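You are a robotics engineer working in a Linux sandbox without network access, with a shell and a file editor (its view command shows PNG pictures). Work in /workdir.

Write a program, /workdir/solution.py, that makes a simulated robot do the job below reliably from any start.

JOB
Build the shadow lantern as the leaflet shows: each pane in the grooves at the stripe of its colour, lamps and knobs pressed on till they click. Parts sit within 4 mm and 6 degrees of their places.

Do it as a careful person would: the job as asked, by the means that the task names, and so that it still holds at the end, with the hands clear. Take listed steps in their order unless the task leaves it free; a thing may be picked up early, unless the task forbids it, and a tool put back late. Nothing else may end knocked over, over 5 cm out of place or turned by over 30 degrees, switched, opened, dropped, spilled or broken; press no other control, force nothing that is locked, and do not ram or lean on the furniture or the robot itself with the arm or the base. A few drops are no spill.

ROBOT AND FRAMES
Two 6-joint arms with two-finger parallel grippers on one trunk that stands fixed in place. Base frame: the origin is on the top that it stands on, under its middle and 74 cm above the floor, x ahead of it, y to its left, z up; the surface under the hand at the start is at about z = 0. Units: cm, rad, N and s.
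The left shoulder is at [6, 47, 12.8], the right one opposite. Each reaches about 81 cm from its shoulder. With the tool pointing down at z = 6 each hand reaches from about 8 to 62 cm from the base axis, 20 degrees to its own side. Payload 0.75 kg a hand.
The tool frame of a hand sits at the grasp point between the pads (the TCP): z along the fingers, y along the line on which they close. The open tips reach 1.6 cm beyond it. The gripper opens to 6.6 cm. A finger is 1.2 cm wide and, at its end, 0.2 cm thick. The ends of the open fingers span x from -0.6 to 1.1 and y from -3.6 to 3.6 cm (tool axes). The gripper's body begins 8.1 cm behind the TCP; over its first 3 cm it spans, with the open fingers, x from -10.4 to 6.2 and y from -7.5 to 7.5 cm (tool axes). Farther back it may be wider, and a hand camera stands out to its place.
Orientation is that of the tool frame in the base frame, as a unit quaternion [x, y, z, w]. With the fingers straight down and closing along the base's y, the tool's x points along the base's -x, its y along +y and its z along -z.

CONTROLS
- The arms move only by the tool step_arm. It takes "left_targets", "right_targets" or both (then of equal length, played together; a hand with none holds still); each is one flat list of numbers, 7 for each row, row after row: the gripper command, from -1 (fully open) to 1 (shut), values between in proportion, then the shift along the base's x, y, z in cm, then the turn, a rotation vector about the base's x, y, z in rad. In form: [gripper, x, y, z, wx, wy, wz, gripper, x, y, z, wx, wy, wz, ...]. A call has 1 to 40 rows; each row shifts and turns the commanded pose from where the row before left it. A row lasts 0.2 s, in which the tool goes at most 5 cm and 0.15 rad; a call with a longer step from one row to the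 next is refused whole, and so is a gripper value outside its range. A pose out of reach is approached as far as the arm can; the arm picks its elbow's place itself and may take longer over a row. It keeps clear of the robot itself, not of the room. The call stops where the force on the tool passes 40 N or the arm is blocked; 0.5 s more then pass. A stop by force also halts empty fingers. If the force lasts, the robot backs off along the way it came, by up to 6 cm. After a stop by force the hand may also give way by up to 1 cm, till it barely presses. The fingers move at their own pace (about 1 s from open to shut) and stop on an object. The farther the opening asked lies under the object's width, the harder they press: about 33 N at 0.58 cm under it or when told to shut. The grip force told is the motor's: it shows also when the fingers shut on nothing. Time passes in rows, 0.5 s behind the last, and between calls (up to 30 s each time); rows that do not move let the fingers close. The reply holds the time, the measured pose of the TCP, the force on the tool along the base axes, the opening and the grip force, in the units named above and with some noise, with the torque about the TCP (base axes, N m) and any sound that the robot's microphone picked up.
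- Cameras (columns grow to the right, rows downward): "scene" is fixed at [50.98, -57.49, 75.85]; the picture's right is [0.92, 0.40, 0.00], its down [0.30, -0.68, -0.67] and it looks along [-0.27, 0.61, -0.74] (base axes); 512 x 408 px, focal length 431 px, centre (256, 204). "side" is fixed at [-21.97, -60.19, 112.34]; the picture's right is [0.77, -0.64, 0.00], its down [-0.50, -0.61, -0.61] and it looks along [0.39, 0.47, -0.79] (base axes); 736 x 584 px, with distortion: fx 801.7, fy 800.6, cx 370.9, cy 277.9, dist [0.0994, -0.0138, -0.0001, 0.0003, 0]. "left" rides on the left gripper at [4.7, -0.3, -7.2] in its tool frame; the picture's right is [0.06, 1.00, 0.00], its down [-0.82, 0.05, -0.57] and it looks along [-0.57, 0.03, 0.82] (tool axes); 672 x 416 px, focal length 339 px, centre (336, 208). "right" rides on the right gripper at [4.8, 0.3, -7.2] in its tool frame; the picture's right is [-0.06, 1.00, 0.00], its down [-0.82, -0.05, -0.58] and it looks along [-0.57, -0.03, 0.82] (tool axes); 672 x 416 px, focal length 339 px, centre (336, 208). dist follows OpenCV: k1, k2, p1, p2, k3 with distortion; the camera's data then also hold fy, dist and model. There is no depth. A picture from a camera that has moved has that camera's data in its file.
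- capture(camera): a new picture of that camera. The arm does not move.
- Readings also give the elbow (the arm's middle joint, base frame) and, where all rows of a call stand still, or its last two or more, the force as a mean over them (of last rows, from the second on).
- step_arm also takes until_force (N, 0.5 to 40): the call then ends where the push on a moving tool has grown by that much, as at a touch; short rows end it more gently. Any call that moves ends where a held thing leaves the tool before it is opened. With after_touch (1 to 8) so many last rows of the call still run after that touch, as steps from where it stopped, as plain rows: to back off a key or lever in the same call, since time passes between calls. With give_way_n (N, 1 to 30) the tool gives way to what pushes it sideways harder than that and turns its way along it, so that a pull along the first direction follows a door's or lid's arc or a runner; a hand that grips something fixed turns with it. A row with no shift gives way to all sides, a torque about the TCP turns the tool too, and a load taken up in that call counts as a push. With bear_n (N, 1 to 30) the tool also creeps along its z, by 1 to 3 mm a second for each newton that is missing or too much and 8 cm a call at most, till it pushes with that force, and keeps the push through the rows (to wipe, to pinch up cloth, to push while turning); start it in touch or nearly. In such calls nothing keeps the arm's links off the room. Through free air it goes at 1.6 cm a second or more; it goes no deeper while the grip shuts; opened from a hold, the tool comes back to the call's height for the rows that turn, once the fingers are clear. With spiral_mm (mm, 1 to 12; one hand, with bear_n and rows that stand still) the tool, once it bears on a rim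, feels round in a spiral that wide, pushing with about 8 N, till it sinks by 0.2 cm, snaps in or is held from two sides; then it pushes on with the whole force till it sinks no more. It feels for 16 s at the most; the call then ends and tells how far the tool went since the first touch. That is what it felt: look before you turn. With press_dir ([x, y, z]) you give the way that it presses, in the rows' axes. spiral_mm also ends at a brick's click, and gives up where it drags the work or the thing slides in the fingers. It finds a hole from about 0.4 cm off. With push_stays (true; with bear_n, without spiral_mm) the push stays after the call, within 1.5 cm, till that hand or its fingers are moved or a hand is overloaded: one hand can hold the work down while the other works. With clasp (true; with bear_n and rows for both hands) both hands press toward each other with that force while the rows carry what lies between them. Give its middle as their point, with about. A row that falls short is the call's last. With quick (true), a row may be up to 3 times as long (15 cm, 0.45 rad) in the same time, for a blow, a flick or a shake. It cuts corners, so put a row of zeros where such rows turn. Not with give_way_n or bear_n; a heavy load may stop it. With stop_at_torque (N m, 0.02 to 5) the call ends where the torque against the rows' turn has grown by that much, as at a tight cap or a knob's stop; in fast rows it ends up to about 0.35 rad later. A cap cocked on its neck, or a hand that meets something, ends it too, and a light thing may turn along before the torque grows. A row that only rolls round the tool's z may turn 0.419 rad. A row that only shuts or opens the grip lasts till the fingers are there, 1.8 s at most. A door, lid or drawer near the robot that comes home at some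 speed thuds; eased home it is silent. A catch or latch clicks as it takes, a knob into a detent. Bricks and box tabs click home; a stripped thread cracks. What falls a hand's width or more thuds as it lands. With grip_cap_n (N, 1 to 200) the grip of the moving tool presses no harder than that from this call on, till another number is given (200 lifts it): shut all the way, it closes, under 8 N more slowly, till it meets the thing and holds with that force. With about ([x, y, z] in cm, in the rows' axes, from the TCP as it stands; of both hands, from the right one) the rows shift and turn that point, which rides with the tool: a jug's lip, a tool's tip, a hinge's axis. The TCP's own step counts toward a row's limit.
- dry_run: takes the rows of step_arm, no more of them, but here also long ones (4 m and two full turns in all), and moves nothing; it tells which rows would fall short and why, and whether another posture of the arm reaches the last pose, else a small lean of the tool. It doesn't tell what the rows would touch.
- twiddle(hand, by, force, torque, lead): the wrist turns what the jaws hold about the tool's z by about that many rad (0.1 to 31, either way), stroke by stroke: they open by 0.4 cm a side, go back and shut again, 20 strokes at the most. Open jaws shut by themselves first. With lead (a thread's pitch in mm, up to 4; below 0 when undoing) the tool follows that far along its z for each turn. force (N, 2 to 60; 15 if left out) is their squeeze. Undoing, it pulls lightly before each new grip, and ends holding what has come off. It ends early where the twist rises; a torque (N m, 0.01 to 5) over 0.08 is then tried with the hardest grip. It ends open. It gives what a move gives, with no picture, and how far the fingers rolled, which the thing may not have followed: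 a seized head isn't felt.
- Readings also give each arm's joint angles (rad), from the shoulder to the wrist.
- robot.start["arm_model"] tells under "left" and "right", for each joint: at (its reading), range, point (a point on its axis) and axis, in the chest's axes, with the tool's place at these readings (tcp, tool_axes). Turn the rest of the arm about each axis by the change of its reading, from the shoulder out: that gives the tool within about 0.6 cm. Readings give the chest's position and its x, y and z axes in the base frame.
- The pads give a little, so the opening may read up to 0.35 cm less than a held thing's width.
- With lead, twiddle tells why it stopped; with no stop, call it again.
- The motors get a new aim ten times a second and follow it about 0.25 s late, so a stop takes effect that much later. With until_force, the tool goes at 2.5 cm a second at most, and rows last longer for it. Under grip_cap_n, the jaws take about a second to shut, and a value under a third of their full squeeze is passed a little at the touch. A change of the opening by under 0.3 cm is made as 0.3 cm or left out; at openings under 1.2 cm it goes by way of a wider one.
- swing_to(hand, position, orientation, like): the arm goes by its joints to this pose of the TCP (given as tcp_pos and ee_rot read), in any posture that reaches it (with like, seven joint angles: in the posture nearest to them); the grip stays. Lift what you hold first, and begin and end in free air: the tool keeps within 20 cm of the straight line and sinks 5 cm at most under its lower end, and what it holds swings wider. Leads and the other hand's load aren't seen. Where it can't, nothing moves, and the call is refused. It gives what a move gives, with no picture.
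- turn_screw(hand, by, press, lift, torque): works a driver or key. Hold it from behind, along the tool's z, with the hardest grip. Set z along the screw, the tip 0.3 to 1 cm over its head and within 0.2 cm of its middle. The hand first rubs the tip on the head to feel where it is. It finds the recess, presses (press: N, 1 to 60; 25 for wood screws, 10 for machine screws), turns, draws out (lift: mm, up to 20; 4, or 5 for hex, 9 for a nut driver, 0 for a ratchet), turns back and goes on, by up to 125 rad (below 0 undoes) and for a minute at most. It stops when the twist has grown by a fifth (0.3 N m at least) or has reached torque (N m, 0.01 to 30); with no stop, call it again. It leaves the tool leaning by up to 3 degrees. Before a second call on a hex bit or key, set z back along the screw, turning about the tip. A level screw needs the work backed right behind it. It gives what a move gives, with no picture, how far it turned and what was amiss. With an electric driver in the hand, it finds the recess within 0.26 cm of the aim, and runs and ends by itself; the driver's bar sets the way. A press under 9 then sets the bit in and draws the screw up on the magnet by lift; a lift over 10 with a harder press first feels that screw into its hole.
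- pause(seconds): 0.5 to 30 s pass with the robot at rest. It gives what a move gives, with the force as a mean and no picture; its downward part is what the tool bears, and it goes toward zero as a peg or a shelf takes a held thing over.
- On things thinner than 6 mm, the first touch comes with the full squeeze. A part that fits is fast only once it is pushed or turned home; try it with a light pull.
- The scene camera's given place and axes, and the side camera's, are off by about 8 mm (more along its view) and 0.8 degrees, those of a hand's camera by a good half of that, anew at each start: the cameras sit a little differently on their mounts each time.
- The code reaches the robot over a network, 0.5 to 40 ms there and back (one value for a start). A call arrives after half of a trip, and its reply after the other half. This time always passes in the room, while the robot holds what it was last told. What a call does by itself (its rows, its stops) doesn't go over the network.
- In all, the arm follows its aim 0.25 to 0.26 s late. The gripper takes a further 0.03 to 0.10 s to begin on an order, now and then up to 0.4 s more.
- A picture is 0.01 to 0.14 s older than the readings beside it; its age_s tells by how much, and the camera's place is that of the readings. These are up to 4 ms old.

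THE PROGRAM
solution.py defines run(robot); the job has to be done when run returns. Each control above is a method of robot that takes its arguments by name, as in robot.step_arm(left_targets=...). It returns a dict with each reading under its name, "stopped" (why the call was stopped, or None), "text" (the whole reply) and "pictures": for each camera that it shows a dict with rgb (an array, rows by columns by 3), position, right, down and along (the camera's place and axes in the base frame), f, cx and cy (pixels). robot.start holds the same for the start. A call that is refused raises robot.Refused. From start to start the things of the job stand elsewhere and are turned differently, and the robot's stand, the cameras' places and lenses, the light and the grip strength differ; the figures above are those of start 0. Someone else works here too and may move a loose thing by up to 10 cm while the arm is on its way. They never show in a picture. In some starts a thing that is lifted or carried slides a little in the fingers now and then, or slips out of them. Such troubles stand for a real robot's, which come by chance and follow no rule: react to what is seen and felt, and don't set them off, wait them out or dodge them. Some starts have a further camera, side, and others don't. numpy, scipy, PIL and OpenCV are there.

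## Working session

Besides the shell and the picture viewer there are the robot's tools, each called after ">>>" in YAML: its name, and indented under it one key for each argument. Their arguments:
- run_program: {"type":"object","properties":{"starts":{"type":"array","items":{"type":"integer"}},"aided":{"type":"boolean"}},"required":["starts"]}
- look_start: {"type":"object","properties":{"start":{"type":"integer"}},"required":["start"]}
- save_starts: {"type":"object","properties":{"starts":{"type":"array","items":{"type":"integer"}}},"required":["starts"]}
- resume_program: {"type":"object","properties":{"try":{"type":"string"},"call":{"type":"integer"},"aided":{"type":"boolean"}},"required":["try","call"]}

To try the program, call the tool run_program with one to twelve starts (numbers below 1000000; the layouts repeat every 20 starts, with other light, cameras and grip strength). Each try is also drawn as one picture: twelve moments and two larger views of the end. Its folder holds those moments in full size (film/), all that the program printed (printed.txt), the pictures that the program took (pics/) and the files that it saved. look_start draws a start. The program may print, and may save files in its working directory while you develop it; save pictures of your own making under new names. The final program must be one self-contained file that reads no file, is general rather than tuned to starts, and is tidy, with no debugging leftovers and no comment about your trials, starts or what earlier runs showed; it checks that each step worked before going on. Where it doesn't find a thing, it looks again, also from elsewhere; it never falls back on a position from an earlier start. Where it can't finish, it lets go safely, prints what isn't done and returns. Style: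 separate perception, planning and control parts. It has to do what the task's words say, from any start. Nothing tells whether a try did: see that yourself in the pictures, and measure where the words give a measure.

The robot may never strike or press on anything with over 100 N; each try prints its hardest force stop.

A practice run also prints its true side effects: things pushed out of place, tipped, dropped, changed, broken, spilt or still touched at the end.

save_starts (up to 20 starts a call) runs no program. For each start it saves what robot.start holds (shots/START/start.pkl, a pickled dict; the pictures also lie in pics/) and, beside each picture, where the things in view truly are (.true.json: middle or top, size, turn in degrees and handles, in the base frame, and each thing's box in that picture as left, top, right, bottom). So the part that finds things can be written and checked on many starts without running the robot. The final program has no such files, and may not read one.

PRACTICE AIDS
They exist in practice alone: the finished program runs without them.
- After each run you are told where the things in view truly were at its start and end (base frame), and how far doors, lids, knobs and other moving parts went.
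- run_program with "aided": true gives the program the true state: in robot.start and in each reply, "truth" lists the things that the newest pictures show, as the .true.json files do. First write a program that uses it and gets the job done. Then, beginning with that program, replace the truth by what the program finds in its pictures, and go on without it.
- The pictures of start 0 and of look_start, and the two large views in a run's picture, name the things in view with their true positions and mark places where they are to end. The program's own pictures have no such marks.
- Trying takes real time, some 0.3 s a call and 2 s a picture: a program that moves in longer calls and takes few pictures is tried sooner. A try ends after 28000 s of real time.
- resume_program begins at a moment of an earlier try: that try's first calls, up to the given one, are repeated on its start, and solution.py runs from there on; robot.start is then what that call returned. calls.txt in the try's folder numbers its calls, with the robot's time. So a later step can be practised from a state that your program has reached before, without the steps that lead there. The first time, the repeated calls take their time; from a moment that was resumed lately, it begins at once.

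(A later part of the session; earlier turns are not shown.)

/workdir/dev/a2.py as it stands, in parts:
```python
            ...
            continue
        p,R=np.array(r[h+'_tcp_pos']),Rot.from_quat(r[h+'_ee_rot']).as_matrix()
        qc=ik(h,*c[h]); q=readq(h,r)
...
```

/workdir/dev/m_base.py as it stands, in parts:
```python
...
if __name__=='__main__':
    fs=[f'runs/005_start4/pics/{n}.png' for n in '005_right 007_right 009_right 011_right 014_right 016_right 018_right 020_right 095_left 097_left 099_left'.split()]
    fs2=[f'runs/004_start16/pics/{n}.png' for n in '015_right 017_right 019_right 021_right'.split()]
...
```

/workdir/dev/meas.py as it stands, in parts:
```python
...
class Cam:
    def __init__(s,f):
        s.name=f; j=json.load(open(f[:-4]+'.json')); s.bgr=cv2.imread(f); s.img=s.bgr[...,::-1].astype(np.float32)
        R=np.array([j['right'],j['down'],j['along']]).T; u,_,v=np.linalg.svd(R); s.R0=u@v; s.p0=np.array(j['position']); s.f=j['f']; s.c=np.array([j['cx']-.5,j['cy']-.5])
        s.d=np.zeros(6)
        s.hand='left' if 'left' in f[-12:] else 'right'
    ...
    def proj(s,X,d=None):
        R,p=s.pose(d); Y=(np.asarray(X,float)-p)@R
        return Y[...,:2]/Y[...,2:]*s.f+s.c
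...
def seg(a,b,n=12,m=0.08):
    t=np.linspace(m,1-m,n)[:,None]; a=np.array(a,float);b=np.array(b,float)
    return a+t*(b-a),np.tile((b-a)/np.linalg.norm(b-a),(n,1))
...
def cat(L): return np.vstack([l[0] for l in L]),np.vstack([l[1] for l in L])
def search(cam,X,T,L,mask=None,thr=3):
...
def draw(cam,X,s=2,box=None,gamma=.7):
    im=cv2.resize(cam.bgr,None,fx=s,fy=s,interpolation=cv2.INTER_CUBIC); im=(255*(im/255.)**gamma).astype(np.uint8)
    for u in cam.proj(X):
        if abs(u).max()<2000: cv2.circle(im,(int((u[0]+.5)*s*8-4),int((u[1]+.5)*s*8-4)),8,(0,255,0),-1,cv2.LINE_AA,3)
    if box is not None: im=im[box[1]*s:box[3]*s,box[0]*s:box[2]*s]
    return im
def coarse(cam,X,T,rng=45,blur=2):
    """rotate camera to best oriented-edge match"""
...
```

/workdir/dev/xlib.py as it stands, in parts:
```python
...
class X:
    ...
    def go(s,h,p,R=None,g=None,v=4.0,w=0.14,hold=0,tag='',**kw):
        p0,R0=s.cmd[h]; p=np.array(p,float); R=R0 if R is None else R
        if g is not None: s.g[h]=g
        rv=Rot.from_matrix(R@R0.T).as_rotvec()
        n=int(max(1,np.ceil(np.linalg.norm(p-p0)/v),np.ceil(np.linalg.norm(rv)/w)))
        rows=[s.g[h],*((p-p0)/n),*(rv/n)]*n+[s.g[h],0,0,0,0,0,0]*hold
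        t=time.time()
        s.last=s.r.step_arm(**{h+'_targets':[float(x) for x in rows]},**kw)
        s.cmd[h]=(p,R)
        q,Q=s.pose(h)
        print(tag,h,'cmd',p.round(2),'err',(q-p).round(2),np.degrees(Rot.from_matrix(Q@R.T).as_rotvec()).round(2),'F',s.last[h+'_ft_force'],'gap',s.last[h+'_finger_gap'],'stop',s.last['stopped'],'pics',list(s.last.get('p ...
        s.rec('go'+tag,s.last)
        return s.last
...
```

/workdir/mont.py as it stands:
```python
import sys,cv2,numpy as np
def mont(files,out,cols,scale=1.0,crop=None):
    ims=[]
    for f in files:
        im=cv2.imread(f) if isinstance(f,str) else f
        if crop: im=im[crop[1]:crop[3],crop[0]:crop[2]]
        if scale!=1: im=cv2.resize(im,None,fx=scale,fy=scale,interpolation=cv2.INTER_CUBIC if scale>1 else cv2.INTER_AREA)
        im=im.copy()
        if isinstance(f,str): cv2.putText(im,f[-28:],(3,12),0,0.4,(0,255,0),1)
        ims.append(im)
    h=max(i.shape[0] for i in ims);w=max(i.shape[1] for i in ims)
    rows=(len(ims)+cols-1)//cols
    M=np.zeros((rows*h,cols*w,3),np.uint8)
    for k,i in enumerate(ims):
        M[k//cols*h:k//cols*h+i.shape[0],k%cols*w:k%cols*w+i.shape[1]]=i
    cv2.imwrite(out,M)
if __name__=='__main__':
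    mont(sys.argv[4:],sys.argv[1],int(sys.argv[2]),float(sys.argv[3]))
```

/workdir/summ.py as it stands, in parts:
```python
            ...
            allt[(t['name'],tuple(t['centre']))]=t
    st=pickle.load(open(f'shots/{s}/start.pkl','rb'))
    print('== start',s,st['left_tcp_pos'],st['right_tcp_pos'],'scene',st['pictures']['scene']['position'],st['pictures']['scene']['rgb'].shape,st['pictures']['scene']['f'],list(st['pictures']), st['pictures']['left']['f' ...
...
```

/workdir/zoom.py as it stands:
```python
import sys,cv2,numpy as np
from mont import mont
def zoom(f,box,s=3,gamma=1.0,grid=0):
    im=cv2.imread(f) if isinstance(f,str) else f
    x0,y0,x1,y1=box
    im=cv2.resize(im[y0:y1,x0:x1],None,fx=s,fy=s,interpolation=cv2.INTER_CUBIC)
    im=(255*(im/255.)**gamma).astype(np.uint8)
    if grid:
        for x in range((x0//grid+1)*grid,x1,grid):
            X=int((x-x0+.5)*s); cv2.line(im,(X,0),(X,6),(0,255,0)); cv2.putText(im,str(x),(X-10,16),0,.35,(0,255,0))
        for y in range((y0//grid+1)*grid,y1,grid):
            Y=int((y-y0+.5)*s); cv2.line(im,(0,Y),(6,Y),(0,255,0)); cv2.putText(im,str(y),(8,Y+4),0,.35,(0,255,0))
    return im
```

View /workdir/v/a.png

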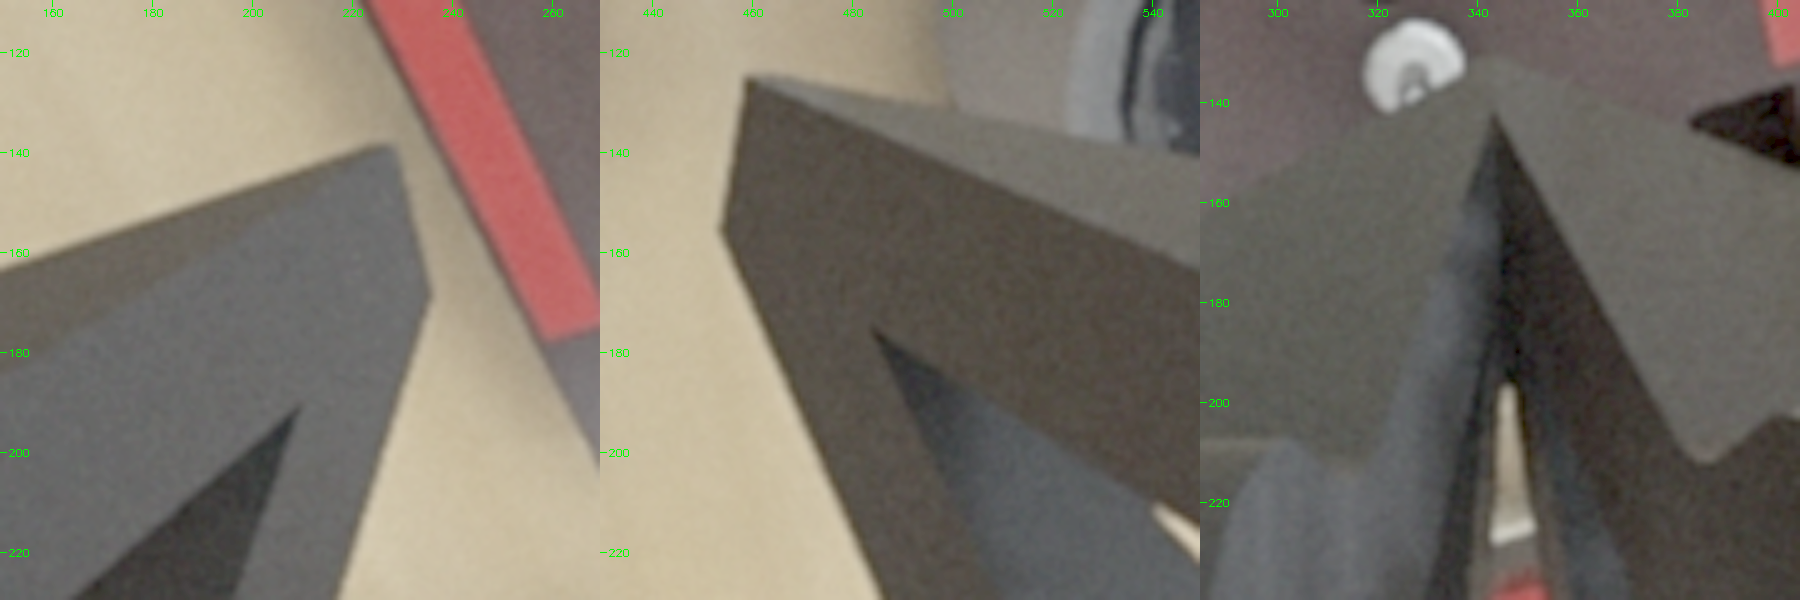

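```bash
cd /workdir; cat > dev/m_finger.py <<'E'
import sys; sys.path[:0]=['dev','.']
from meas import *; from mont import mont
import meas
np.set_printoptions(linewidth=200,suppress=True,precision=3)
M={}
for h in('left','right'):
    Ps=[];Rs=[]
    for s in range(20):
        st=pickle.load(open(f'shots/{s}/start.pkl','rb')); p=st['pictures'][h]; R=Rot.from_quat(st[h+'_ee_rot']).as_matrix()
        Ps.append(R.T@(p['position']-np.array(st[h+'_tcp_pos']))); Rs.append(R.T@np.array([p['right'],p['down'],p['along']]).T)
    M[h]=(np.mean(Ps,0),Rot.from_matrix(Rs).mean().as_matrix()); print(h,M[h][0],np.std(Ps,0),Rot.from_matrix(M[h][1]).as_quat().round(5).tolist(),np.degrees((Rot.from_matrix(Rs)*Rot.from_matrix(M[h][1]).inv()).as_rotvec()).std(0))
def fing(P,g):
    L=[]
    for s in(1,-1):
        y=g/2
        L+=[seg((P['xa'],s*(y+P['ya']),P['za']),(P['xb'],s*(y+P['ya']),P['zb']),10,.15),
            seg((P['xb'],s*(y+P['ya']),P['zb']),(P['xc'],s*(y+P['yc']),-3),30,.03),
            seg((P['xa'],s*(y+P['yd']),P['za']),(P['xe'],s*(y+P['ye']),-1),30,.05)]
    return cat(L)
P=dict(xa=.6,xb=-.6,za=1.6,zb=1.6,ya=0,xc=-.8,yc=.2,yd=.15,xe=1.1,ye=1.8)
groups=[]
def mk(f,h):
    c=Cam(f); c.p0,c.R0=M[h]; c.fingers=lambda:np.zeros(c.img.shape[:2],np.uint8); return c
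d='runs/005_start4/pics/'
G=[([mk(d+n+'_right.png','right') for n in('038','024','026','028','031')],[6.6,4.95,3.3,1.98,1.32])]
c=G[0][0][0]
# hand-picked start
pts={'038':[(229,138.5),(235.5,168),(459,125),(454,155.5)]}
def r0(x):
    X=np.array([(.6,-3.3,1.6),(-.6,-3.3,1.6),(.6,3.3,1.6),(-.6,3.3,1.6)])
    return np.r_[(c.proj(X,x)-pts['038']).ravel(),x[3:]*60]
r=least_squares(r0,np.zeros(6)); print(r.x,r.fun)
for k in G[0][0]: k.d=r.x.copy()
def joint(G,free,Ls):
    for L in Ls:
        S=[[search(c,*fing(P,g),L,None,6) for c,g in zip(*gr)] for gr in G]; nf=len(free)
        def res(x):
            Q=dict(P); Q.update(zip(free,x[:nf])); out=[]
            for k,gr in enumerate(G):
                dd=x[nf+6*k:nf+6*k+6]; out.append(dd/np.repeat([.3,.005],3))
                for c,g,(q,n,ok) in zip(*gr,S[k]): out.append(((c.proj(fing(Q,g)[0],dd)-q)*n).sum(1)[ok])
            return np.concatenate(out)
        r=least_squares(res,np.r_[[P[f] for f in free],np.concatenate([gr[0][0].d for gr in G])],loss='cauchy',f_scale=max(.4,L/5),x_scale='jac',max_nfev=12)
        P.update(zip(free,r.x[:nf]))
        for k,gr in enumerate(G):
            for c in gr[0]: c.d=r.x[nf+6*k:nf+6*k+6]
    print(np.median(abs(r.fun)),{k:round(float(v),3) for k,v in P.items()})
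joint(G,'xc yc yd xe ye'.split(),(20,12,6))
joint(G,'xb ya xc yc yd xe ye'.split(),(4,3,2))
print(G[0][0][0].d)
mont([draw(G[0][0][k],fing(P,G[0][1][k])[0],2,(100,100,580,330)) for k in(0,4)],'v/a.png',2)
for s in range(0,20,2):
    for h in('left','right'):
        c=mk(f'shots/{s}/pics/000_{h}.png',h); coarse(c,*fing(P,6.6),rng=36); G.append(([c],[6.6]))
        joint(G[-1:],[],(10,6,4)) if 0 else None
import io,contextlib
with contextlib.redirect_stdout(io.StringIO()):
    for g in G[1:]: joint([g],[],(10,6,4,3))
joint(G,'xb zb ya xc yc yd xe ye'.split(),(3,2))
D=np.array([g[0][0].d for g in G]); print(D); print(D.mean(0),D.std(0))
E
time python3 dev/m_finger.py
```

```text
left [ 4.749 -0.286 -7.161] [0.035 0.025 0.015] [-0.21932, -0.20627, 0.6537, 0.69428] [0.072 0.051 0.078]
right [ 4.748  0.264 -7.107] [0.088 0.069 0.019] [-0.20663, -0.21934, 0.69429, 0.65357] [0.057 0.065 0.062]
[-0.169 -0.269 -0.392 -0.004 -0.029  0.   ] [-0.927 -3.191  2.242  3.239 -0.001 -3.338 -1.221  3.77  -0.221 -1.716  0.004]
0.3987752777680073 {'xa': 0.6, 'xb': -0.6, 'za': 1.6, 'zb': 1.6, 'ya': 0.0, 'xc': -2.249, 'yc': 0.457, 'yd': -0.553, 'xe': 0.862, 'ye': 1.46}
0.25214248143709267 {'xa': 0.6, 'xb': -0.337, 'za': 1.6, 'zb': 1.6, 'ya': -0.017, 'xc': -2.101, 'yc': 0.479, 'yd': 0.268, 'xe': 1.154, 'ye': 1.26}
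[-0.329 -0.279 -0.449 -0.005 -0.     0.   ]
0.11111788367872832 {'xa': 0.6, 'xb': -0.381, 'za': 1.6, 'zb': 1.608, 'ya': -0.014, 'xc': -2.107, 'yc': 0.476, 'yd': 0.181, 'xe': 1.124, 'ye': 1.31}
[[-0.321 -0.277 -0.422 -0.005 -0.004  0.   ]
 [-0.615 -0.21   0.363 -0.001  0.007  0.011]
 [-0.618  0.037 -0.594 -0.028  0.001 -0.029]
 [ 0.092 -0.423  0.046  0.001 -0.    -0.007]
 [ 0.005 -0.295 -0.776  0.    -0.009  0.027]
 [ 0.095  0.339 -0.604  0.001 -0.    -0.   ]
 [-0.345 -0.288 -0.448 -0.006 -0.001 -0.001]
 [ 0.045 -0.225  0.033 -0.     0.001 -0.012]
 [-0.942 -0.772 -0.303 -0.005  0.004 -0.017]
 [-0.549  0.075 -0.207  0.007  0.003  0.037]
 [ 0.149  0.182  0.576  0.001  0.001 -0.003]
 [-0.392  0.301  0.051 -0.008  0.007  0.001]
 [-0.401 -0.013  0.248  0.009 -0.001 -0.   ]
 [-0.09   0.161  0.013 -0.003 -0.003  0.001]
 [-0.542 -0.228 -0.362  0.006  0.002 -0.001]
 [-0.075  0.012 -0.149 -0.007 -0.001 -0.007]
 [-0.253 -0.162  0.029  0.003 -0.     0.003]
 [ 0.1    0.423 -0.333 -0.01  -0.006 -0.002]
 [ 0.24  -0.068 -0.243  0.004 -0.004 -0.011]
 [ 0.466 -0.175 -0.31   0.002  0.006  0.001]
 [ 0.686 -0.074 -0.484  0.01  -0.004 -0.   ]]
[-0.155 -0.08  -0.185 -0.001 -0.    -0.   ] [0.387 0.272 0.331 0.008 0.004 0.013]
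real	0m15.405s
user	0m18.902s
sys	0m0.257s
```

View /workdir/v/a.png

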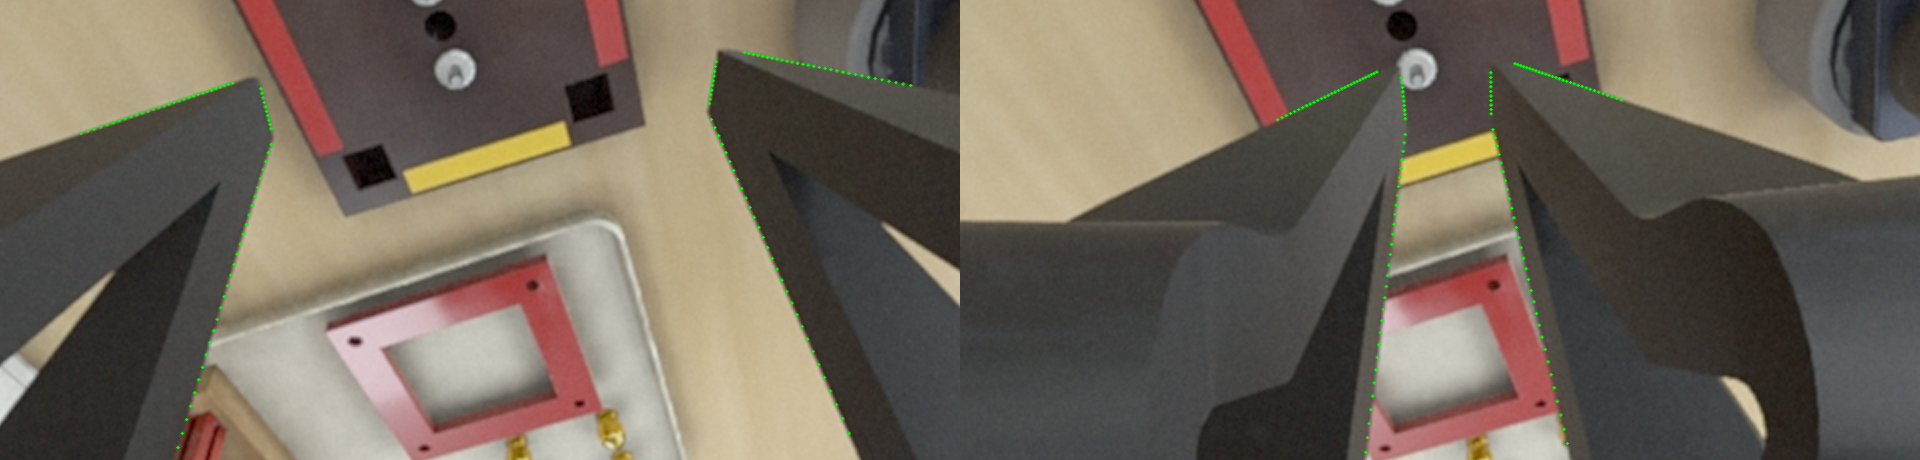

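```bash
cd /workdir; mkdir -p src; cat > src/a_geometry.py <<'E'
import itertools

import cv2
import numpy as np
from scipy.optimize import least_squares
from scipy.spatial import ConvexHull
from scipy.spatial.transform import Rotation

# ======================================================================================
# Geometry: rigid transforms are 4 x 4 matrices; lengths are in cm, angles in rad
# ======================================================================================

DEG = np.pi / 180
UP = np.array([0.0, 0.0, 1.0])


def rot(vector):
    return cv2.Rodrigues(np.asarray(vector, float))[0]


def rot_z(angle):
    return rot([0, 0, angle])


def rot_y(angle):
    return rot([0, angle, 0])


def rotvec(R):
    return Rotation.from_matrix(R).as_rotvec()


def rigid(R=None, p=(0, 0, 0)):
    T = np.eye(4)
    T[:3, :3] = np.eye(3) if R is None else R
    T[:3, 3] = p
    return T


def upright(x=0.0, y=0.0, z=0.0, yaw=0.0):
    return rigid(rot_z(yaw), (x, y, z))


def inverse(T):
    return rigid(T[:3, :3].T, -T[:3, :3].T @ T[:3, 3])


def apply(T, points):
    return np.asarray(points, float) @ T[:3, :3].T + T[:3, 3]


def nudged(T, twist):
    """T shifted and turned in its own axes."""
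    return T @ rigid(rot(twist[3:]), twist[:3])


def twist_between(A, B):
    """The twist that takes A to B, in A's axes."""
    D = inverse(A) @ B
    return np.r_[D[:3, 3], rotvec(D[:3, :3])]


def shifted(T, shift):
    """T shifted in its parent's axes."""
    return rigid(None, shift) @ T


def yaw_of(T):
    return np.arctan2(T[1, 0] - T[0, 1], T[0, 0] + T[1, 1])


def lean_of(T):
    return np.arccos(np.clip(T[2, 2], -1, 1))


def wrapped(angle, period=2 * np.pi):
    return (angle + period / 2) % period - period / 2


def unit(v):
    v = np.asarray(v, float)
    return v / (np.linalg.norm(v, axis=-1, keepdims=True) + 1e-12)


def heading(azimuth):
    return np.array([np.cos(azimuth), np.sin(azimuth), 0.0])
E
cat > src/b_shapes.py <<'E'


# ======================================================================================
# Perception 1: shapes, as sampled edges and convex solids
# ======================================================================================

# How the inner side of an edge differs from the outer one, as weights on log R, G, B.
ANY, BRIGHT, DARK, RED, YELLOW, TEAL = range(6)
CONTRASTS = np.array([[0, 0, 0], [1.4, 0.9, 0], [-1.4, -0.9, 0], [3, -3, 0], [1, 2, -3], [-3, 3, 0]], np.float32)
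EDGE_STEP = 0.2


class Shape:
    """Edges that show in pictures, and convex solids that hide what lies behind them."""

    def __init__(self, glossy=False):
        self.glossy = glossy
        self.rows, self.cones, self.balls, self.solids = [], [], [], []
        self.corners = []

    def _edge(self, at, along, inward, face_a, face_b, kind, length):
        columns = [np.broadcast_to(np.asarray(c, float), np.shape(at)) for c in (at, along, inward, face_a, face_b)]
        self.rows.append(np.c_[np.hstack(columns), np.full(len(at), kind), np.full(len(at), length / len(at))])

    def line(self, a, b, face_a, face_b, kind, inward=None, step=EDGE_STEP):
        """An edge between two faces, seen where it is an outline; with one face, a marking."""
        a, b = np.array(a, float), np.array(b, float)
        length = np.linalg.norm(b - a)
        count = max(2, round(length / step))
        trim = min(0.1 / length, 0.2)
        at = a + np.linspace(trim, 1 - trim, count)[:, None] * (b - a)
        inward = -np.add(face_a, face_b) if inward is None else inward
        self._edge(at, unit(b - a), inward, face_a, face_b, kind, length)

    def patch(self, corners, face, kind, step=EDGE_STEP):
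        corners = np.array(corners, float)
        for a, b in zip(corners, np.roll(corners, -1, 0)):
            self.line(a, b, face, face, kind, corners.mean(0) - (a + b) / 2, step)

    def flat_patch(self, x, y, z, half_x, half_y, kind):
        self.patch([(x + i * half_x, y + j * half_y, z) for i, j in ((1, 1), (-1, 1), (-1, -1), (1, -1))], UP, kind)

    def ring(self, x, y, z, radius, face_a, face_b, kind):
        """A level circle; its faces are given as (outward, upward) normals."""
        count = int(np.clip(round(radius * 6) * 6, 18, 90))
        angle = np.arange(count) * 2 * np.pi / count
        out = np.c_[np.cos(angle), np.sin(angle), 0 * angle]
        a, b = (face[0] * out + face[1] * UP for face in (face_a, face_b))
        inward = -out if np.allclose(face_a, face_b) else -(a + b)
        self._edge((x, y, z) + radius * out, np.cross(UP, out), inward, a, b, kind, 2 * np.pi * radius)

    def spot(self, x, y, z, radius, kind):
        self.ring(x, y, z, radius, (0, 1), (0, 1), kind)

    def solid(self, points):
        planes = ConvexHull(points).equations
        self.solids.append(planes[np.unique(planes.round(5), axis=0, return_index=True)[1]])
        self.corners.extend(points)

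    def box(self, low, high, kind=None, opaque=True, step=EDGE_STEP):
        ends = np.array([low, high], float)
        if opaque:
            self.solid(list(itertools.product(*ends.T)))
        if kind is None:
            return
        for axis, i, j in itertools.product(range(3), (0, 1), (0, 1)):
            u, v = (axis + 1) % 3, (axis + 2) % 3
            a = ends[0].copy()
            a[u], a[v] = ends[i, u], ends[j, v]
            b = a.copy()
            b[axis] = ends[1, axis]
            self.line(a, b, np.eye(3)[u] * (2 * i - 1), np.eye(3)[v] * (2 * j - 1), kind, step=step)

    def turned(self, profile, kind, x=0.0, y=0.0, opaque=True):
        """A convex body of revolution with flat ends; the profile lists (radius, z) upward."""
        profile = np.array(profile, float)
        slopes = np.diff(profile, axis=0)
        faces = [(0, -1), *unit(np.c_[slopes[:, 1], -slopes[:, 0]]), (0, 1)]
        if kind is not None:
            for (radius, z), below, above in zip(profile, faces, faces[1:]):
                self.ring(x, y, z, radius, below, above, kind)
            self.cones += [(x, y, a, b, face, kind) for a, b, face in zip(profile, profile[1:], faces[1:])]
        if opaque:
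            around = [heading(k * np.pi / 6) for k in range(12)]
            self.solid([(x, y, z) + radius * way for radius, z in profile for way in around])

    def ball(self, z, radius, kind, lowest):
        self.balls.append((z * UP, radius, kind, lowest))

    def done(self):
        self.rows = np.vstack(self.rows) if self.rows else np.zeros((0, 17))
        self.corners = np.array(self.corners, float).reshape(-1, 3)
        return self

    def outline(self, eye):
        """Rows of (point, tangent, inward, kind, length) and whether each faces the eye."""
        rows = self.rows
        sight = unit(eye - rows[:, :3])
        a, b = (rows[:, 9:12] * sight).sum(1), (rows[:, 12:15] * sight).sum(1)
        marking = (rows[:, 9:12] == rows[:, 12:15]).all(1)
        grazing = 0.2 if self.glossy else 0.03
        parts = [rows[:, [0, 1, 2, 3, 4, 5, 6, 7, 8, 15, 16]]]
        shown = [np.where(marking, a > 0.12, (np.minimum(a, b) < 0) & (np.maximum(a, b) > grazing))]
        for x, y, low, high, face, kind in self.cones:
            to_eye = eye - (x, y, low[1])
            cosine = (face[0] * low[0] - face[1] * to_eye[2]) / (face[0] * np.hypot(*to_eye[:2]) + 1e-9)
            length = np.linalg.norm(high - low)
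            count = max(2, round(length / EDGE_STEP))
            radius, z = (low + ((np.arange(count) + 0.5) / count)[:, None] * (high - low)).T
            for side in (1, -1):
                out = heading(np.arctan2(to_eye[1], to_eye[0]) + side * np.arccos(np.clip(cosine, -1, 1)))
                at = (x, y, 0) + np.outer(radius, out) + np.outer(z, UP)
                rest = np.r_[unit(at[-1] - at[0]), -out, kind, length / count]
                parts.append(np.c_[at, np.tile(rest, (count, 1))])
                shown.append(np.full(count, abs(cosine) < 0.95))
        for centre, radius, kind, lowest in self.balls:
            sight, ratio = unit(eye - centre), radius / np.linalg.norm(eye - centre)
            across = unit(np.cross(sight, (0.1, 0.2, 1)))
            angle = np.arange(36)[:, None] * np.pi / 18
            out = np.cos(angle) * across + np.sin(angle) * np.cross(sight, across)
            at = centre + radius * (ratio * sight + np.sqrt(max(1 - ratio ** 2, 0)) * out)
            parts.append(np.c_[at, np.cross(sight, out), -out, np.tile((kind, radius * np.pi / 18), (36, 1))])
            shown.append(at[:, 2] > lowest)
        return np.vstack(parts), np.concatenate(shown)
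E
cat > src/d_fitting.py <<'E'


# ======================================================================================
# Perception 3: fitting poses to the edges in pictures
# ======================================================================================

class Pose:
    """A rigid transform with a Gaussian belief about it, in its own axes."""

    def __init__(self, T, spread=(0,) * 6):
        self.reset(T, spread)

    def reset(self, T, spread):
        spread = np.asarray(spread, float)
        self.T = self.mean = T
        self.cov = spread if spread.ndim == 2 else np.diag(spread ** 2 + 1e-10)
        self.found_cov = self.cov

    def accept(self, loosen=(0,) * 6):
        """Makes the last fit the new belief."""
        self.reset(self.T, self.found_cov + np.diag(np.square(loosen)))

    def revert(self):
        self.T = self.mean


def spread(shift, rise, lean, turn):
    """Standard deviations for a pose whose z is upright: cm, cm, degrees, degrees."""
    return np.array([shift, shift, rise, lean * DEG, lean * DEG, turn * DEG])


def composed(chain):
    T = np.eye(4)
    for pose in chain:
        T = T @ pose.T
    return T


class Item:
    """A shape at the end of a chain of poses. It is fitted, or it only hides others."""

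    def __init__(self, shape, chain, fitted=True, margin=0.1):
        self.shape, self.chain, self.fitted, self.margin = shape, tuple(chain), fitted, margin

    @property
    def T(self):
        return composed(self.chain)


class Shot:
    """A picture, the chain of poses that leads to its camera, and the items it may show."""

    def __init__(self, picture, chain, items=()):
        self.rgb = np.asarray(picture["rgb"], np.float32)
        self.log = np.log(cv2.GaussianBlur(self.rgb, (0, 0), 1.3) + 14)
        self.focal, self.centre = picture["f"], np.array([picture["cx"], picture["cy"]]) - 0.5
        self.size = np.array(self.rgb.shape[1::-1])
        self.chain, self.items = tuple(chain), list(items)

    @property
    def T(self):
        return composed(self.chain)

    def pixels(self, seen):
        return seen[..., :2] / np.maximum(seen[..., 2:], 1e-3) * self.focal + self.centre

    def project(self, points):
        return self.pixels(apply(inverse(self.T), points))

    def on_level(self, pixels, z):
        """Where the rays through these pixels meet the level z."""
        T = self.T
        rays = (np.asarray(pixels, float) - self.centre) / self.focal @ T[:3, :2].T + T[:3, 2]
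        return T[:3, 3] + rays * (z - T[2, 3]) / np.minimum(rays[..., 2:], -1e-3)

    def hidden(self, seen, owner=None):
        """Which of these points, in the camera's frame, lie behind some item."""
        result = np.zeros(len(seen), bool)
        from_world = inverse(self.T)
        for item in self.items:
            if not item.shape.solids:
                continue
            T = from_world @ item.T
            corners = apply(T, item.shape.corners)
            middle = (corners.min(0) + corners.max(0)) / 2
            bound = np.linalg.norm(corners - middle, axis=1).max() + item.margin
            near = np.flatnonzero(~result & (np.linalg.norm(np.cross(unit(seen), middle), axis=1) < bound))
            rays, eye = seen[near] @ T[:3, :3], inverse(T)[:3, 3]
            for planes in item.shape.solids if len(near) else ():
                room = (-0.04 if item is owner else item.margin) - planes[:, 3] - planes[:, :3] @ eye
                speed = rays @ planes[:, :3].T + 1e-12
                when = room / speed
                enter = np.where(speed < 0, when, 0).max(1)
                result[near[enter < np.where(speed > 0, when, 1).min(1).clip(max=1)]] = True
        return result


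def sample(image, points):
    points = np.asarray(points, np.float32)
    return cv2.remap(image, points[..., 0], points[..., 1], cv2.INTER_LINEAR, borderMode=cv2.BORDER_REPLICATE)


class Contour:
    """The visible edge points of one item in one shot, and where the picture has them."""

    def __init__(self, shot, item, gap=3.5):
        self.shot, self.item = shot, item
        T = inverse(shot.T) @ item.T
        rows, shown = item.shape.outline(inverse(T)[:3, 3])
        seen = apply(T, rows[:, :3])
        pixel = shot.pixels(seen)
        along, inward = (shot.pixels(seen + 0.01 * rows[:, k:k + 3] @ T[:3, :3].T) - pixel for k in (3, 6))
        length = np.linalg.norm(along, axis=1) * 100 * rows[:, 10]
        shown &= (seen[:, 2] > 2) & (pixel > 3).all(1) & (pixel < shot.size - 4).all(1)
        index = np.flatnonzero(shown)
        index = index[np.diff(np.cumsum(np.minimum(length[index], gap)) // gap, prepend=0) > 0]
        self.index = index = index[~shot.hidden(seen[index], item)]
        self.points, self.kind = rows[index, :3], rows[index, 9].astype(int)
        self.pixel, self.along = pixel[index], unit(along[index])
        normal = self.along[:, ::-1] * (1, -1)
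        self.normal = normal * np.sign((normal * inward[index]).sum(1, keepdims=True) + 1e-12)
        self.target, self.quality = self.pixel, np.zeros(len(index))

    def __len__(self):
        return len(self.index)

    def contrast(self, inner, outer):
        """How well the log colours on both sides suit each point's kind, from -1 to 1."""
        change = inner - outer
        signed = np.einsum("n...c,nc->n...", change, CONTRASTS[self.kind])
        signed[self.kind == ANY] = 2 * np.linalg.norm(change[self.kind == ANY], axis=-1)
        return np.tanh(signed * 1.5)

    def support(self, shifts, span=2.0):
        """The contrast found with the points shifted; shifts is points x trials x 2."""
        at, normal = self.pixel[:, None] + shifts, span * self.normal[:, None]
        inside = (at > 0).all(2) & (at < self.shot.size).all(2)
        return self.contrast(sample(self.shot.log, at + normal), sample(self.shot.log, at - normal)) * inside

    def match(self, reach):
        """Finds the best edge across each point, within about reach pixels."""
        steps = np.arange(-np.ceil(reach) - 4, np.ceil(reach) + 5)
        across = self.pixel[:, None] + steps[:, None] * self.normal[:, None]
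        colour = sum(sample(self.shot.rgb, across + k * self.along[:, None]) for k in (-1.5, -0.5, 0.5, 1.5)) / 4
        slope = np.linalg.norm(colour[:, 2:] - colour[:, :-2], axis=2) / 2
        before, peak, after = slope[:, :-2], slope[:, 1:-1], slope[:, 2:]
        log = np.log(colour + 14)
        quality = self.contrast(log[:, 3:-1] + log[:, 4:], log[:, 1:-3] + log[:, :-4]).clip(0)
        quality *= (peak >= before) & (peak > after)
        quality *= np.clip((peak - 2) / 5, 0, 1)
        place = steps[2:-2] + 0.5 * (before - after) / np.minimum(before - 2 * peak + after, -1e-6)
        best = (quality * np.sqrt(peak) * np.exp(-np.minimum((place / reach) ** 2, 30))).argmax(1)
        rows = np.arange(len(best))
        self.quality = quality[rows, best]
        self.target = self.pixel + (place[rows, best] * (self.quality > 0))[:, None] * self.normal

    def motion(self, free):
        """The points' pixels now, and their derivatives by the free poses' twists."""
        from_world = inverse(self.shot.T)
        seen = apply(from_world @ self.item.T, self.points)
        lens = np.zeros((len(seen), 2, 3))
        lens[:, 0, 0] = lens[:, 1, 1] = 1
        lens[:, :, 2] = -seen[:, :2] / seen[:, 2:]
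        lens *= self.shot.focal / seen[:, 2, None, None]
        derivative = np.zeros((len(seen), 2, 6 * len(free)))
        for chain, sign in ((self.item.chain, 1), (self.shot.chain, -1)):
            T = from_world
            for pose in chain:
                T = T @ pose.T
                if pose in free:
                    k = 6 * free.index(pose)
                    derivative[:, :, k:k + 3] += sign * lens @ T[:3, :3]
                    derivative[:, :, k + 3:k + 6] += sign * np.cross((seen - T[:3, 3])[:, None], lens) @ T[:3, :3]
        return self.shot.pixels(seen), derivative

    def misses(self, pixel):
        return ((self.target - pixel) * self.normal).sum(1)

    def hits(self):
        """For each point, how surely the picture has its edge where the fit puts it."""
        return np.minimum(self.quality * 2, 1) * (np.abs(self.misses(self.motion([])[0])) < 1.3)


def contours_of(shots, gap=3.5):
    found = [Contour(shot, item, gap) for shot in shots for item in shot.items if item.fitted]
    return [contour for contour in found if len(contour) > 2]


def block_diagonal(blocks):
    matrix = np.zeros((6 * len(blocks),) * 2)
    for k, block in enumerate(blocks):
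        matrix[6 * k:6 * k + 6, 6 * k:6 * k + 6] = block
    return matrix


class Fit:
    """Moves the free poses till the items' edges lie on those in the shots."""

    def __init__(self, shots, free, reaches=(6, 3.5, 2, 1.5)):
        self.free = free = list(free)
        prior = block_diagonal([np.linalg.inv(pose.cov) for pose in free])
        self.information = prior
        for reach in reaches:
            self.contours = contours_of(shots)
            for contour in self.contours:
                contour.match(reach)
            for scale in (reach, reach / 2, max(reach / 3, 0.6)):
                self._step(prior, scale)
        self.cov = np.linalg.inv(self.information) if free else prior
        for k, pose in enumerate(free):
            pose.found_cov = self.cov[6 * k:6 * k + 6, 6 * k:6 * k + 6]
        strain = self._strain()
        self.score = sum(contour.hits().sum() for contour in self.contours) - 0.5 * strain @ prior @ strain

    def _strain(self):
        return np.ravel([twist_between(pose.mean, pose.T) for pose in self.free])

    def _step(self, prior, scale):
        information, pull = prior.copy(), -prior @ self._strain()
        for contour in self.contours:
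            pixel, derivative = contour.motion(self.free)
            slope, miss = np.einsum("nj,njk->nk", contour.normal, derivative), contour.misses(pixel)
            weight = contour.quality / (1 + (miss / scale) ** 2) ** 1.5 / max(scale, 0.8) ** 2
            information += slope.T @ (weight[:, None] * slope)
            pull += slope.T @ (weight * miss)
        self.information = information
        for pose, twist in zip(self.free, np.linalg.solve(information, pull).reshape(-1, 6) if self.free else ()):
            pose.T = nudged(pose.T, twist)

    def share(self, *shapes):
        """The share of these shapes' visible edge points that were found, and their count."""
        hits = np.concatenate([[]] + [c.hits() for c in self.contours if c.item.shape in shapes or not shapes])
        return (hits.mean() if len(hits) else 0.0), len(hits)


def search(shots, free, keep=3, reaches=(5, 3, 2, 1.5)):
    """Like Fit, but first sweeps the poses over all that their beliefs allow."""
    free = list(free)
    contours = contours_of(shots, gap=8)
    if not contours:
        return Fit(shots, free, reaches[-1:])
    root = np.linalg.cholesky(block_diagonal([pose.cov for pose in free]))
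    flows = [contour.motion(free)[1] @ root for contour in contours]
    stack = np.concatenate(flows)
    across = np.einsum("nj,njk->nk", np.concatenate([contour.normal for contour in contours]), stack)
    _, sizes, ways = np.linalg.svd(across / np.sqrt(len(across)), full_matrices=False)
    sizes, ways = sizes[:4], ways[:4]
    pitch = 2.2
    while np.prod(2 * (3 * sizes // pitch) + 1) > 9000:
        pitch *= 1.1
    grid = [np.arange(-(3 * size // pitch), 3 * size // pitch + 1) * pitch / max(size, 1e-6) for size in sizes]
    trials = np.array(list(itertools.product(*grid)))
    trials = trials[np.linalg.norm(trials, axis=1) < 3.3]
    support = -0.5 * np.square(trials).sum(1)
    for contour, flow in zip(contours, flows):
        support += contour.support((flow @ ways.T @ trials.T).transpose(0, 2, 1), max(2, pitch * 0.7)).sum(0)
    start, best = [pose.T for pose in free], None
    for _ in range(keep):
        k = support.argmax()
        if not np.isfinite(support[k]):
            break
        for pose, T, twist in zip(free, start, (root @ ways.T @ trials[k]).reshape(-1, 6)):
            pose.T = nudged(T, twist)
        fit = Fit(shots, free, (max(reaches[0], pitch * 1.5), reaches[1]))
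        if best is None or fit.score > best[0]:
            best = fit.score, [pose.T for pose in free]
        floor = 0.7 * support[k]
        support[(np.linalg.norm((trials - trials[k]) * sizes, axis=1) < 2.2 * pitch) | (support < floor)] = -np.inf
    for pose, T in zip(free, best[1]):
        pose.T = T
    return Fit(shots, free, reaches[1:])
E
cat > src/c_parts.py <<'E'


# ======================================================================================
# Perception 2: the kit and the gripper
# ======================================================================================

D = dict(h=2.2, s0=5.55, s1=6.7, sl=3.6, c=4.87, w=0.92, px=1.75, bz=2.6, br=0.72, pz=3.8, pr=0.25, pt=0.2, hr=0.6,
         )


def base_shape(D=D):
    shape = Shape(glossy=True)
    h = D["h"]
    shape.box((-7, -7, 0), (7, 7, h), DARK, step=0.3)
    for s in (1, -1):
        shape.flat_patch(s * (D["s0"] + D["s1"]) / 2, 0, h, (D["s1"] - D["s0"]) / 2, D["sl"], YELLOW)
        shape.flat_patch(0, s * (D["s0"] + D["s1"]) / 2, h, D["sl"], (D["s1"] - D["s0"]) / 2, RED)
        for t in (1, -1):
            shape.flat_patch(s * D["c"], t * D["c"], h, D["w"], D["w"], DARK)
        shape.turned([(D["br"], h), (D["br"], D["bz"])], BRIGHT, s * D["px"])
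        shape.turned([(D["pr"], D["bz"]), (D["pr"], D["pz"])], None, s * D["px"])
    shape.spot(0, 0, h, D["hr"], DARK)
    return shape.done()


def finger_shape(side):
    """A finger in the tool's frame, with its tip's inner face at y = 0."""
    shape = Shape()
    flip = np.array([1, side, 1])
    near, far = np.array([0.75, 0, 1.7]) * flip, np.array([-0.23, 0, 1.7]) * flip
    facing = unit((1, 0, -1.5))
    shape.line(near, far, facing, facing, DARK, -UP + side * np.array([0, 1, 0]), 0.1)
    shape.line(far, (-1.96, 0.476, -2.9) * flip, facing, facing, DARK, (0, side, 0))
    shape.line((0.75, 0.181, 1.7) * flip, (1.274, 1.31, -0.9) * flip, facing, facing, DARK, (0, -side, -1))
    shape.solid(np.array([(0.75, 0, 1.7), (-0.23, 0, 1.7), (0.75, 0.18, 1.7), (-0.23, 0.18, 1.7),
                          (1.95, 0.6, -4.2), (1.95, 2.8, -4.2), (-2.45, 0.6, -4.2), (-2.45, 2.8, -4.2)]) * flip)
    shape.box(*np.sort(np.array([(-2.5, 0.7, -8.0), (2.3, 4.0, -3.7)]) * flip, 0))
    return shape.done()
E
cat > dev/util.py <<'E'
import sys,glob,json,pickle,re,os
import numpy as np, cv2
np.set_printoptions(linewidth=200,suppress=True,precision=3)
sys.path[:0]=['/workdir/dev','/workdir']
from mont import mont
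from zoom import zoom
def load_src(g,upto='z'):
    for f in sorted(glob.glob('/workdir/src/*.py')):
        if os.path.basename(f)[0]<=upto: exec(compile(open(f).read(),f,'exec'),g)
def picfile(f):
    j=json.load(open(f[:-4]+'.json')); j['rgb']=cv2.imread(f)[...,::-1]; return j
def camT(p):
    R=np.array([p['right'],p['down'],p['along']]).T; u,_,v=np.linalg.svd(R); T=np.eye(4); T[:3,:3]=u@v; T[:3,3]=p['position']; return T
def overlay(shot,fit,s=2,box=None,gamma=.7):
    im=cv2.resize(shot.rgb[...,::-1].astype(np.uint8),None,fx=s,fy=s,interpolation=cv2.INTER_CUBIC); im=(255*(im/255.)**gamma).astype(np.uint8)
    for c in (fit.contours if hasattr(fit,'contours') else fit):
        if c.shot is not shot: continue
        for u,h in zip(c.motion([])[0],c.hits()):
            cv2.circle(im,(int((u[0]+.5)*s*8-4),int((u[1]+.5)*s*8-4)),7,(0,255,0) if h>.3 else (255,0,255),-1,cv2.LINE_AA,3)
    if box is not None: im=im[int(box[1]*s):int(box[3]*s),int(box[0]*s):int(box[2]*s)]
    return im
E
cat > dev/c1.py <<'E'
from util import *; load_src(globals())
import kin,time
MOUNT={'left':rigid(Rotation.from_quat([-0.21932,-0.20627,0.6537,0.69428]).as_matrix(),(4.749,-0.286,-7.161)),'right':rigid(Rotation.from_quat([-0.20663,-0.21934,0.69429,0.65357]).as_matrix(),(4.748,0.264,-7.107))}
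F={s:finger_shape(s) for s in(1,-1)}; BASE=base_shape()
def fingers(tool,gap,fitted=False): return [Item(F[s],(tool,Pose(upright(y=s*gap/2))),fitted,0.12) for s in(1,-1)]
def calib_mount(h,pics):
    m=Pose(MOUNT[h],[.35]*3+[.3*DEG]*3); t=Pose(np.eye(4))
    shots=[Shot(p,(t,m),fingers(t,6.6,True)) for p in pics]; f=search(shots,[m]); return m,f,shots
if __name__=='__main__':
  out={};ims=[]
  for run in ('006_start2','006_start7','006_start11'):
    L=pickle.load(open(f'runs/{run}/log.pkl','rb'))
    b=[t for t in L[0][1]['truth'] if t['name']=='lantern base'][0]; base=Pose(upright(*b['centre'][:2],0,b['yaw']*DEG))
    for h in('right','left'):
        caps=[(L[i-1],L[i][1]['pictures'][h]) for i in range(len(L)) if L[i][0]=='cap' and h in L[i][1]['pictures']]
        m,f,_=calib_mount(h,[c[1] for c in caps[:4]]); print(run,h,'mount',twist_between(MOUNT[h],m.T),f.share())
        D_=[];t0=time.time()
        for (tag,r,cmd),p in caps:
            Tr=camT(p)@inverse(MOUNT[h]); tool=Pose(Tr,[.7]*3+[2.5*DEG]*3)
            tool2=Pose(Tr@upright(z=-20),[.5]*3+[2.2*DEG]*3); w=Pose(upright(z=20))
            s=Shot(p,(tool2,w,m),[Item(BASE,(base,))]+[Item(i.shape,(tool2,w)+i.chain[1:],False) for i in fingers(tool,6.6)])
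            f=search([s],[tool2]); Tt=tool2.T@w.T
            D_.append((tag,Tr,Tt,tool2.found_cov,f.share(),cmd[h]))
            if len(ims)<6 and run=='006_start2' and len(D_)%3==0: ims.append(overlay(s,f,1.5,(100,0,560,300)))
        print('shares',np.array([d[4][0] for d in D_]).round(2),(time.time()-t0)/len(caps))
        out[run,h]=D_
  pickle.dump(out,open('dev/c1.pkl','wb')); mont(ims,'v/a.png',3)
E
cd /workdir; time PYTHONPATH=dev python3 dev/c1.py
```

```text
Traceback (most recent call last):
  File "/workdir/dev/c1.py", line 1, in <module>
    from util import *; load_src(globals())
    ^^^^^^^^^^^^^^^^^^
  File "/workdir/dev/util.py", line 2, in <module>
    import numpy as np, cv2
ModuleNotFoundError: No module named 'cv2'

real	0m0.130s
user	0m0.138s
sys	0m0.031s
```

View /workdir/v/a.png

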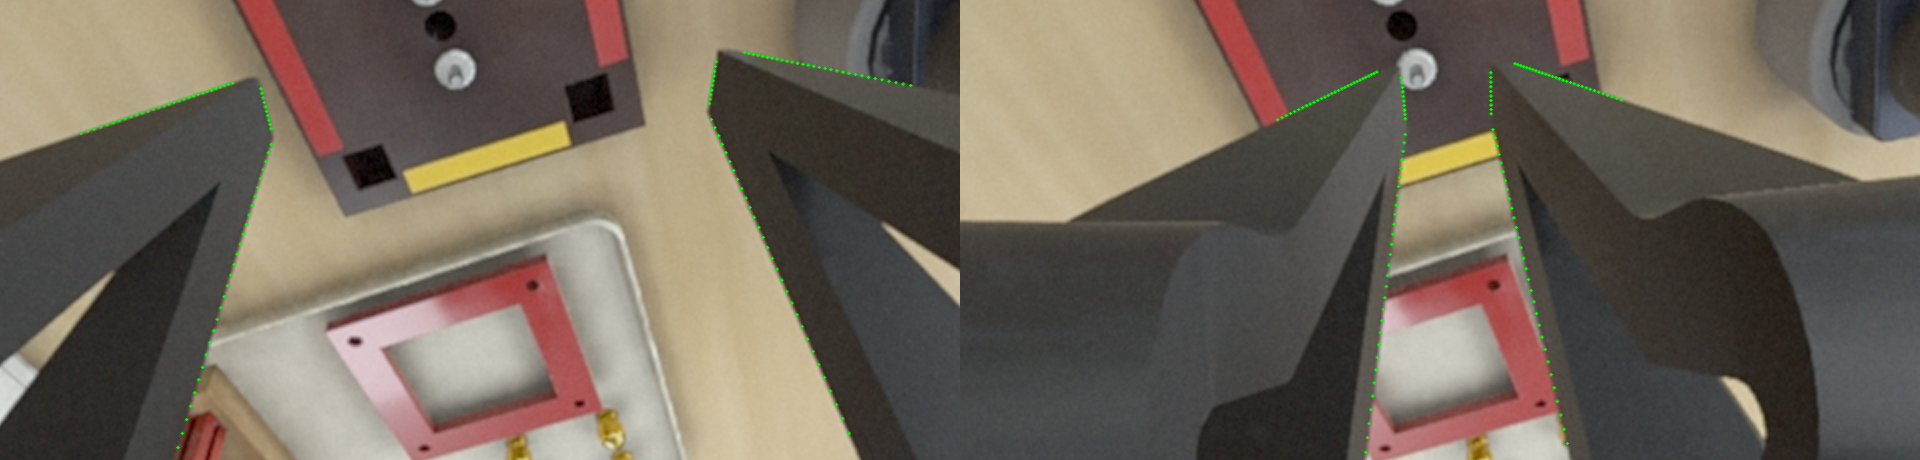

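```bash
cd /workdir; time python3 dev/c1.py
```

```text
006_start2 right mount [ 0.016  0.138  0.803  0.007 -0.004  0.001] (np.float64(0.969855097665762), 384)
shares [1.   0.94 0.94 0.97 0.96 0.93 0.95 0.97 0.94 0.96 1.   0.96 0.97 0.95 0.99 0.96 0.94 1.   0.88 0.93 0.93 0.93 0.94 0.94 0.94 0.93 0.94 0.95 0.94 0.94 0.93 0.95 0.95 0.94 0.94 0.95 0.95] 0.070892333984375
006_start2 left mount [-0.403 -0.276 -0.076  0.001  0.003 -0.005] (np.float64(0.9471009738664043), 376)
shares [0.94 0.97 1.   0.99 1.   1.   0.93 0.99 0.99 0.92 0.99 0.96 1.   0.94 0.95 0.95 0.94 0.94 0.94 0.97 0.96] 0.05948427745274135
006_start7 right mount [-0.371 -0.122  0.147  0.004 -0.007  0.001] (np.float64(0.9387393136023189), 380)
shares [1.   0.94 0.93 0.93 0.95 0.9  0.93 0.97 0.92 0.95 0.92 0.98 0.98 0.93 0.99 0.95 0.87 1.   0.89 0.92 0.94 0.93 0.94 0.93 0.94 0.94 0.94 0.94 0.95 0.93 0.94 0.94 0.93 0.94 0.94 0.94 0.94] 0.06478971403998297
006_start7 left mount [0.012 0.406 0.421 0.    0.001 0.015] (np.float64(0.9406657106495308), 384)
shares [0.98 1.   0.98 0.99 0.98 1.   0.98 1.   1.   0.93 0.97 1.   0.92 0.96 0.99 0.96 0.95 0.99 0.99 1.   0.99] 0.06133096558707101
006_start11 right mount [ 0.257  0.145  0.513  0.007 -0.01   0.004] (np.float64(0.9382378408530107), 384)
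shares [1.   0.99 0.98 1.   0.99 0.92 1.   0.99 0.98 1.   0.99 0.98 1.   1.   0.98 0.92 1.   0.94 1.   1.   0.99 0.99 0.99 0.98 0.99 0.99 0.99 0.99 0.99 0.99 0.99 0.99 0.99 0.99 0.99 0.99 1.  ] 0.06287965259036503
006_start11 left mount [-0.053  0.295 -0.327  0.006  0.006  0.004] (np.float64(0.9540654580960882), 376)
shares [1.   0.98 0.99 1.   0.96 0.99 0.98 0.9  1.   1.   0.99 1.   0.91 1.   0.95 0.96 0.93 1.   0.96 0.98 0.94] 0.05550451505751837
real	0m12.811s
user	0m11.687s
sys	0m1.772s
```

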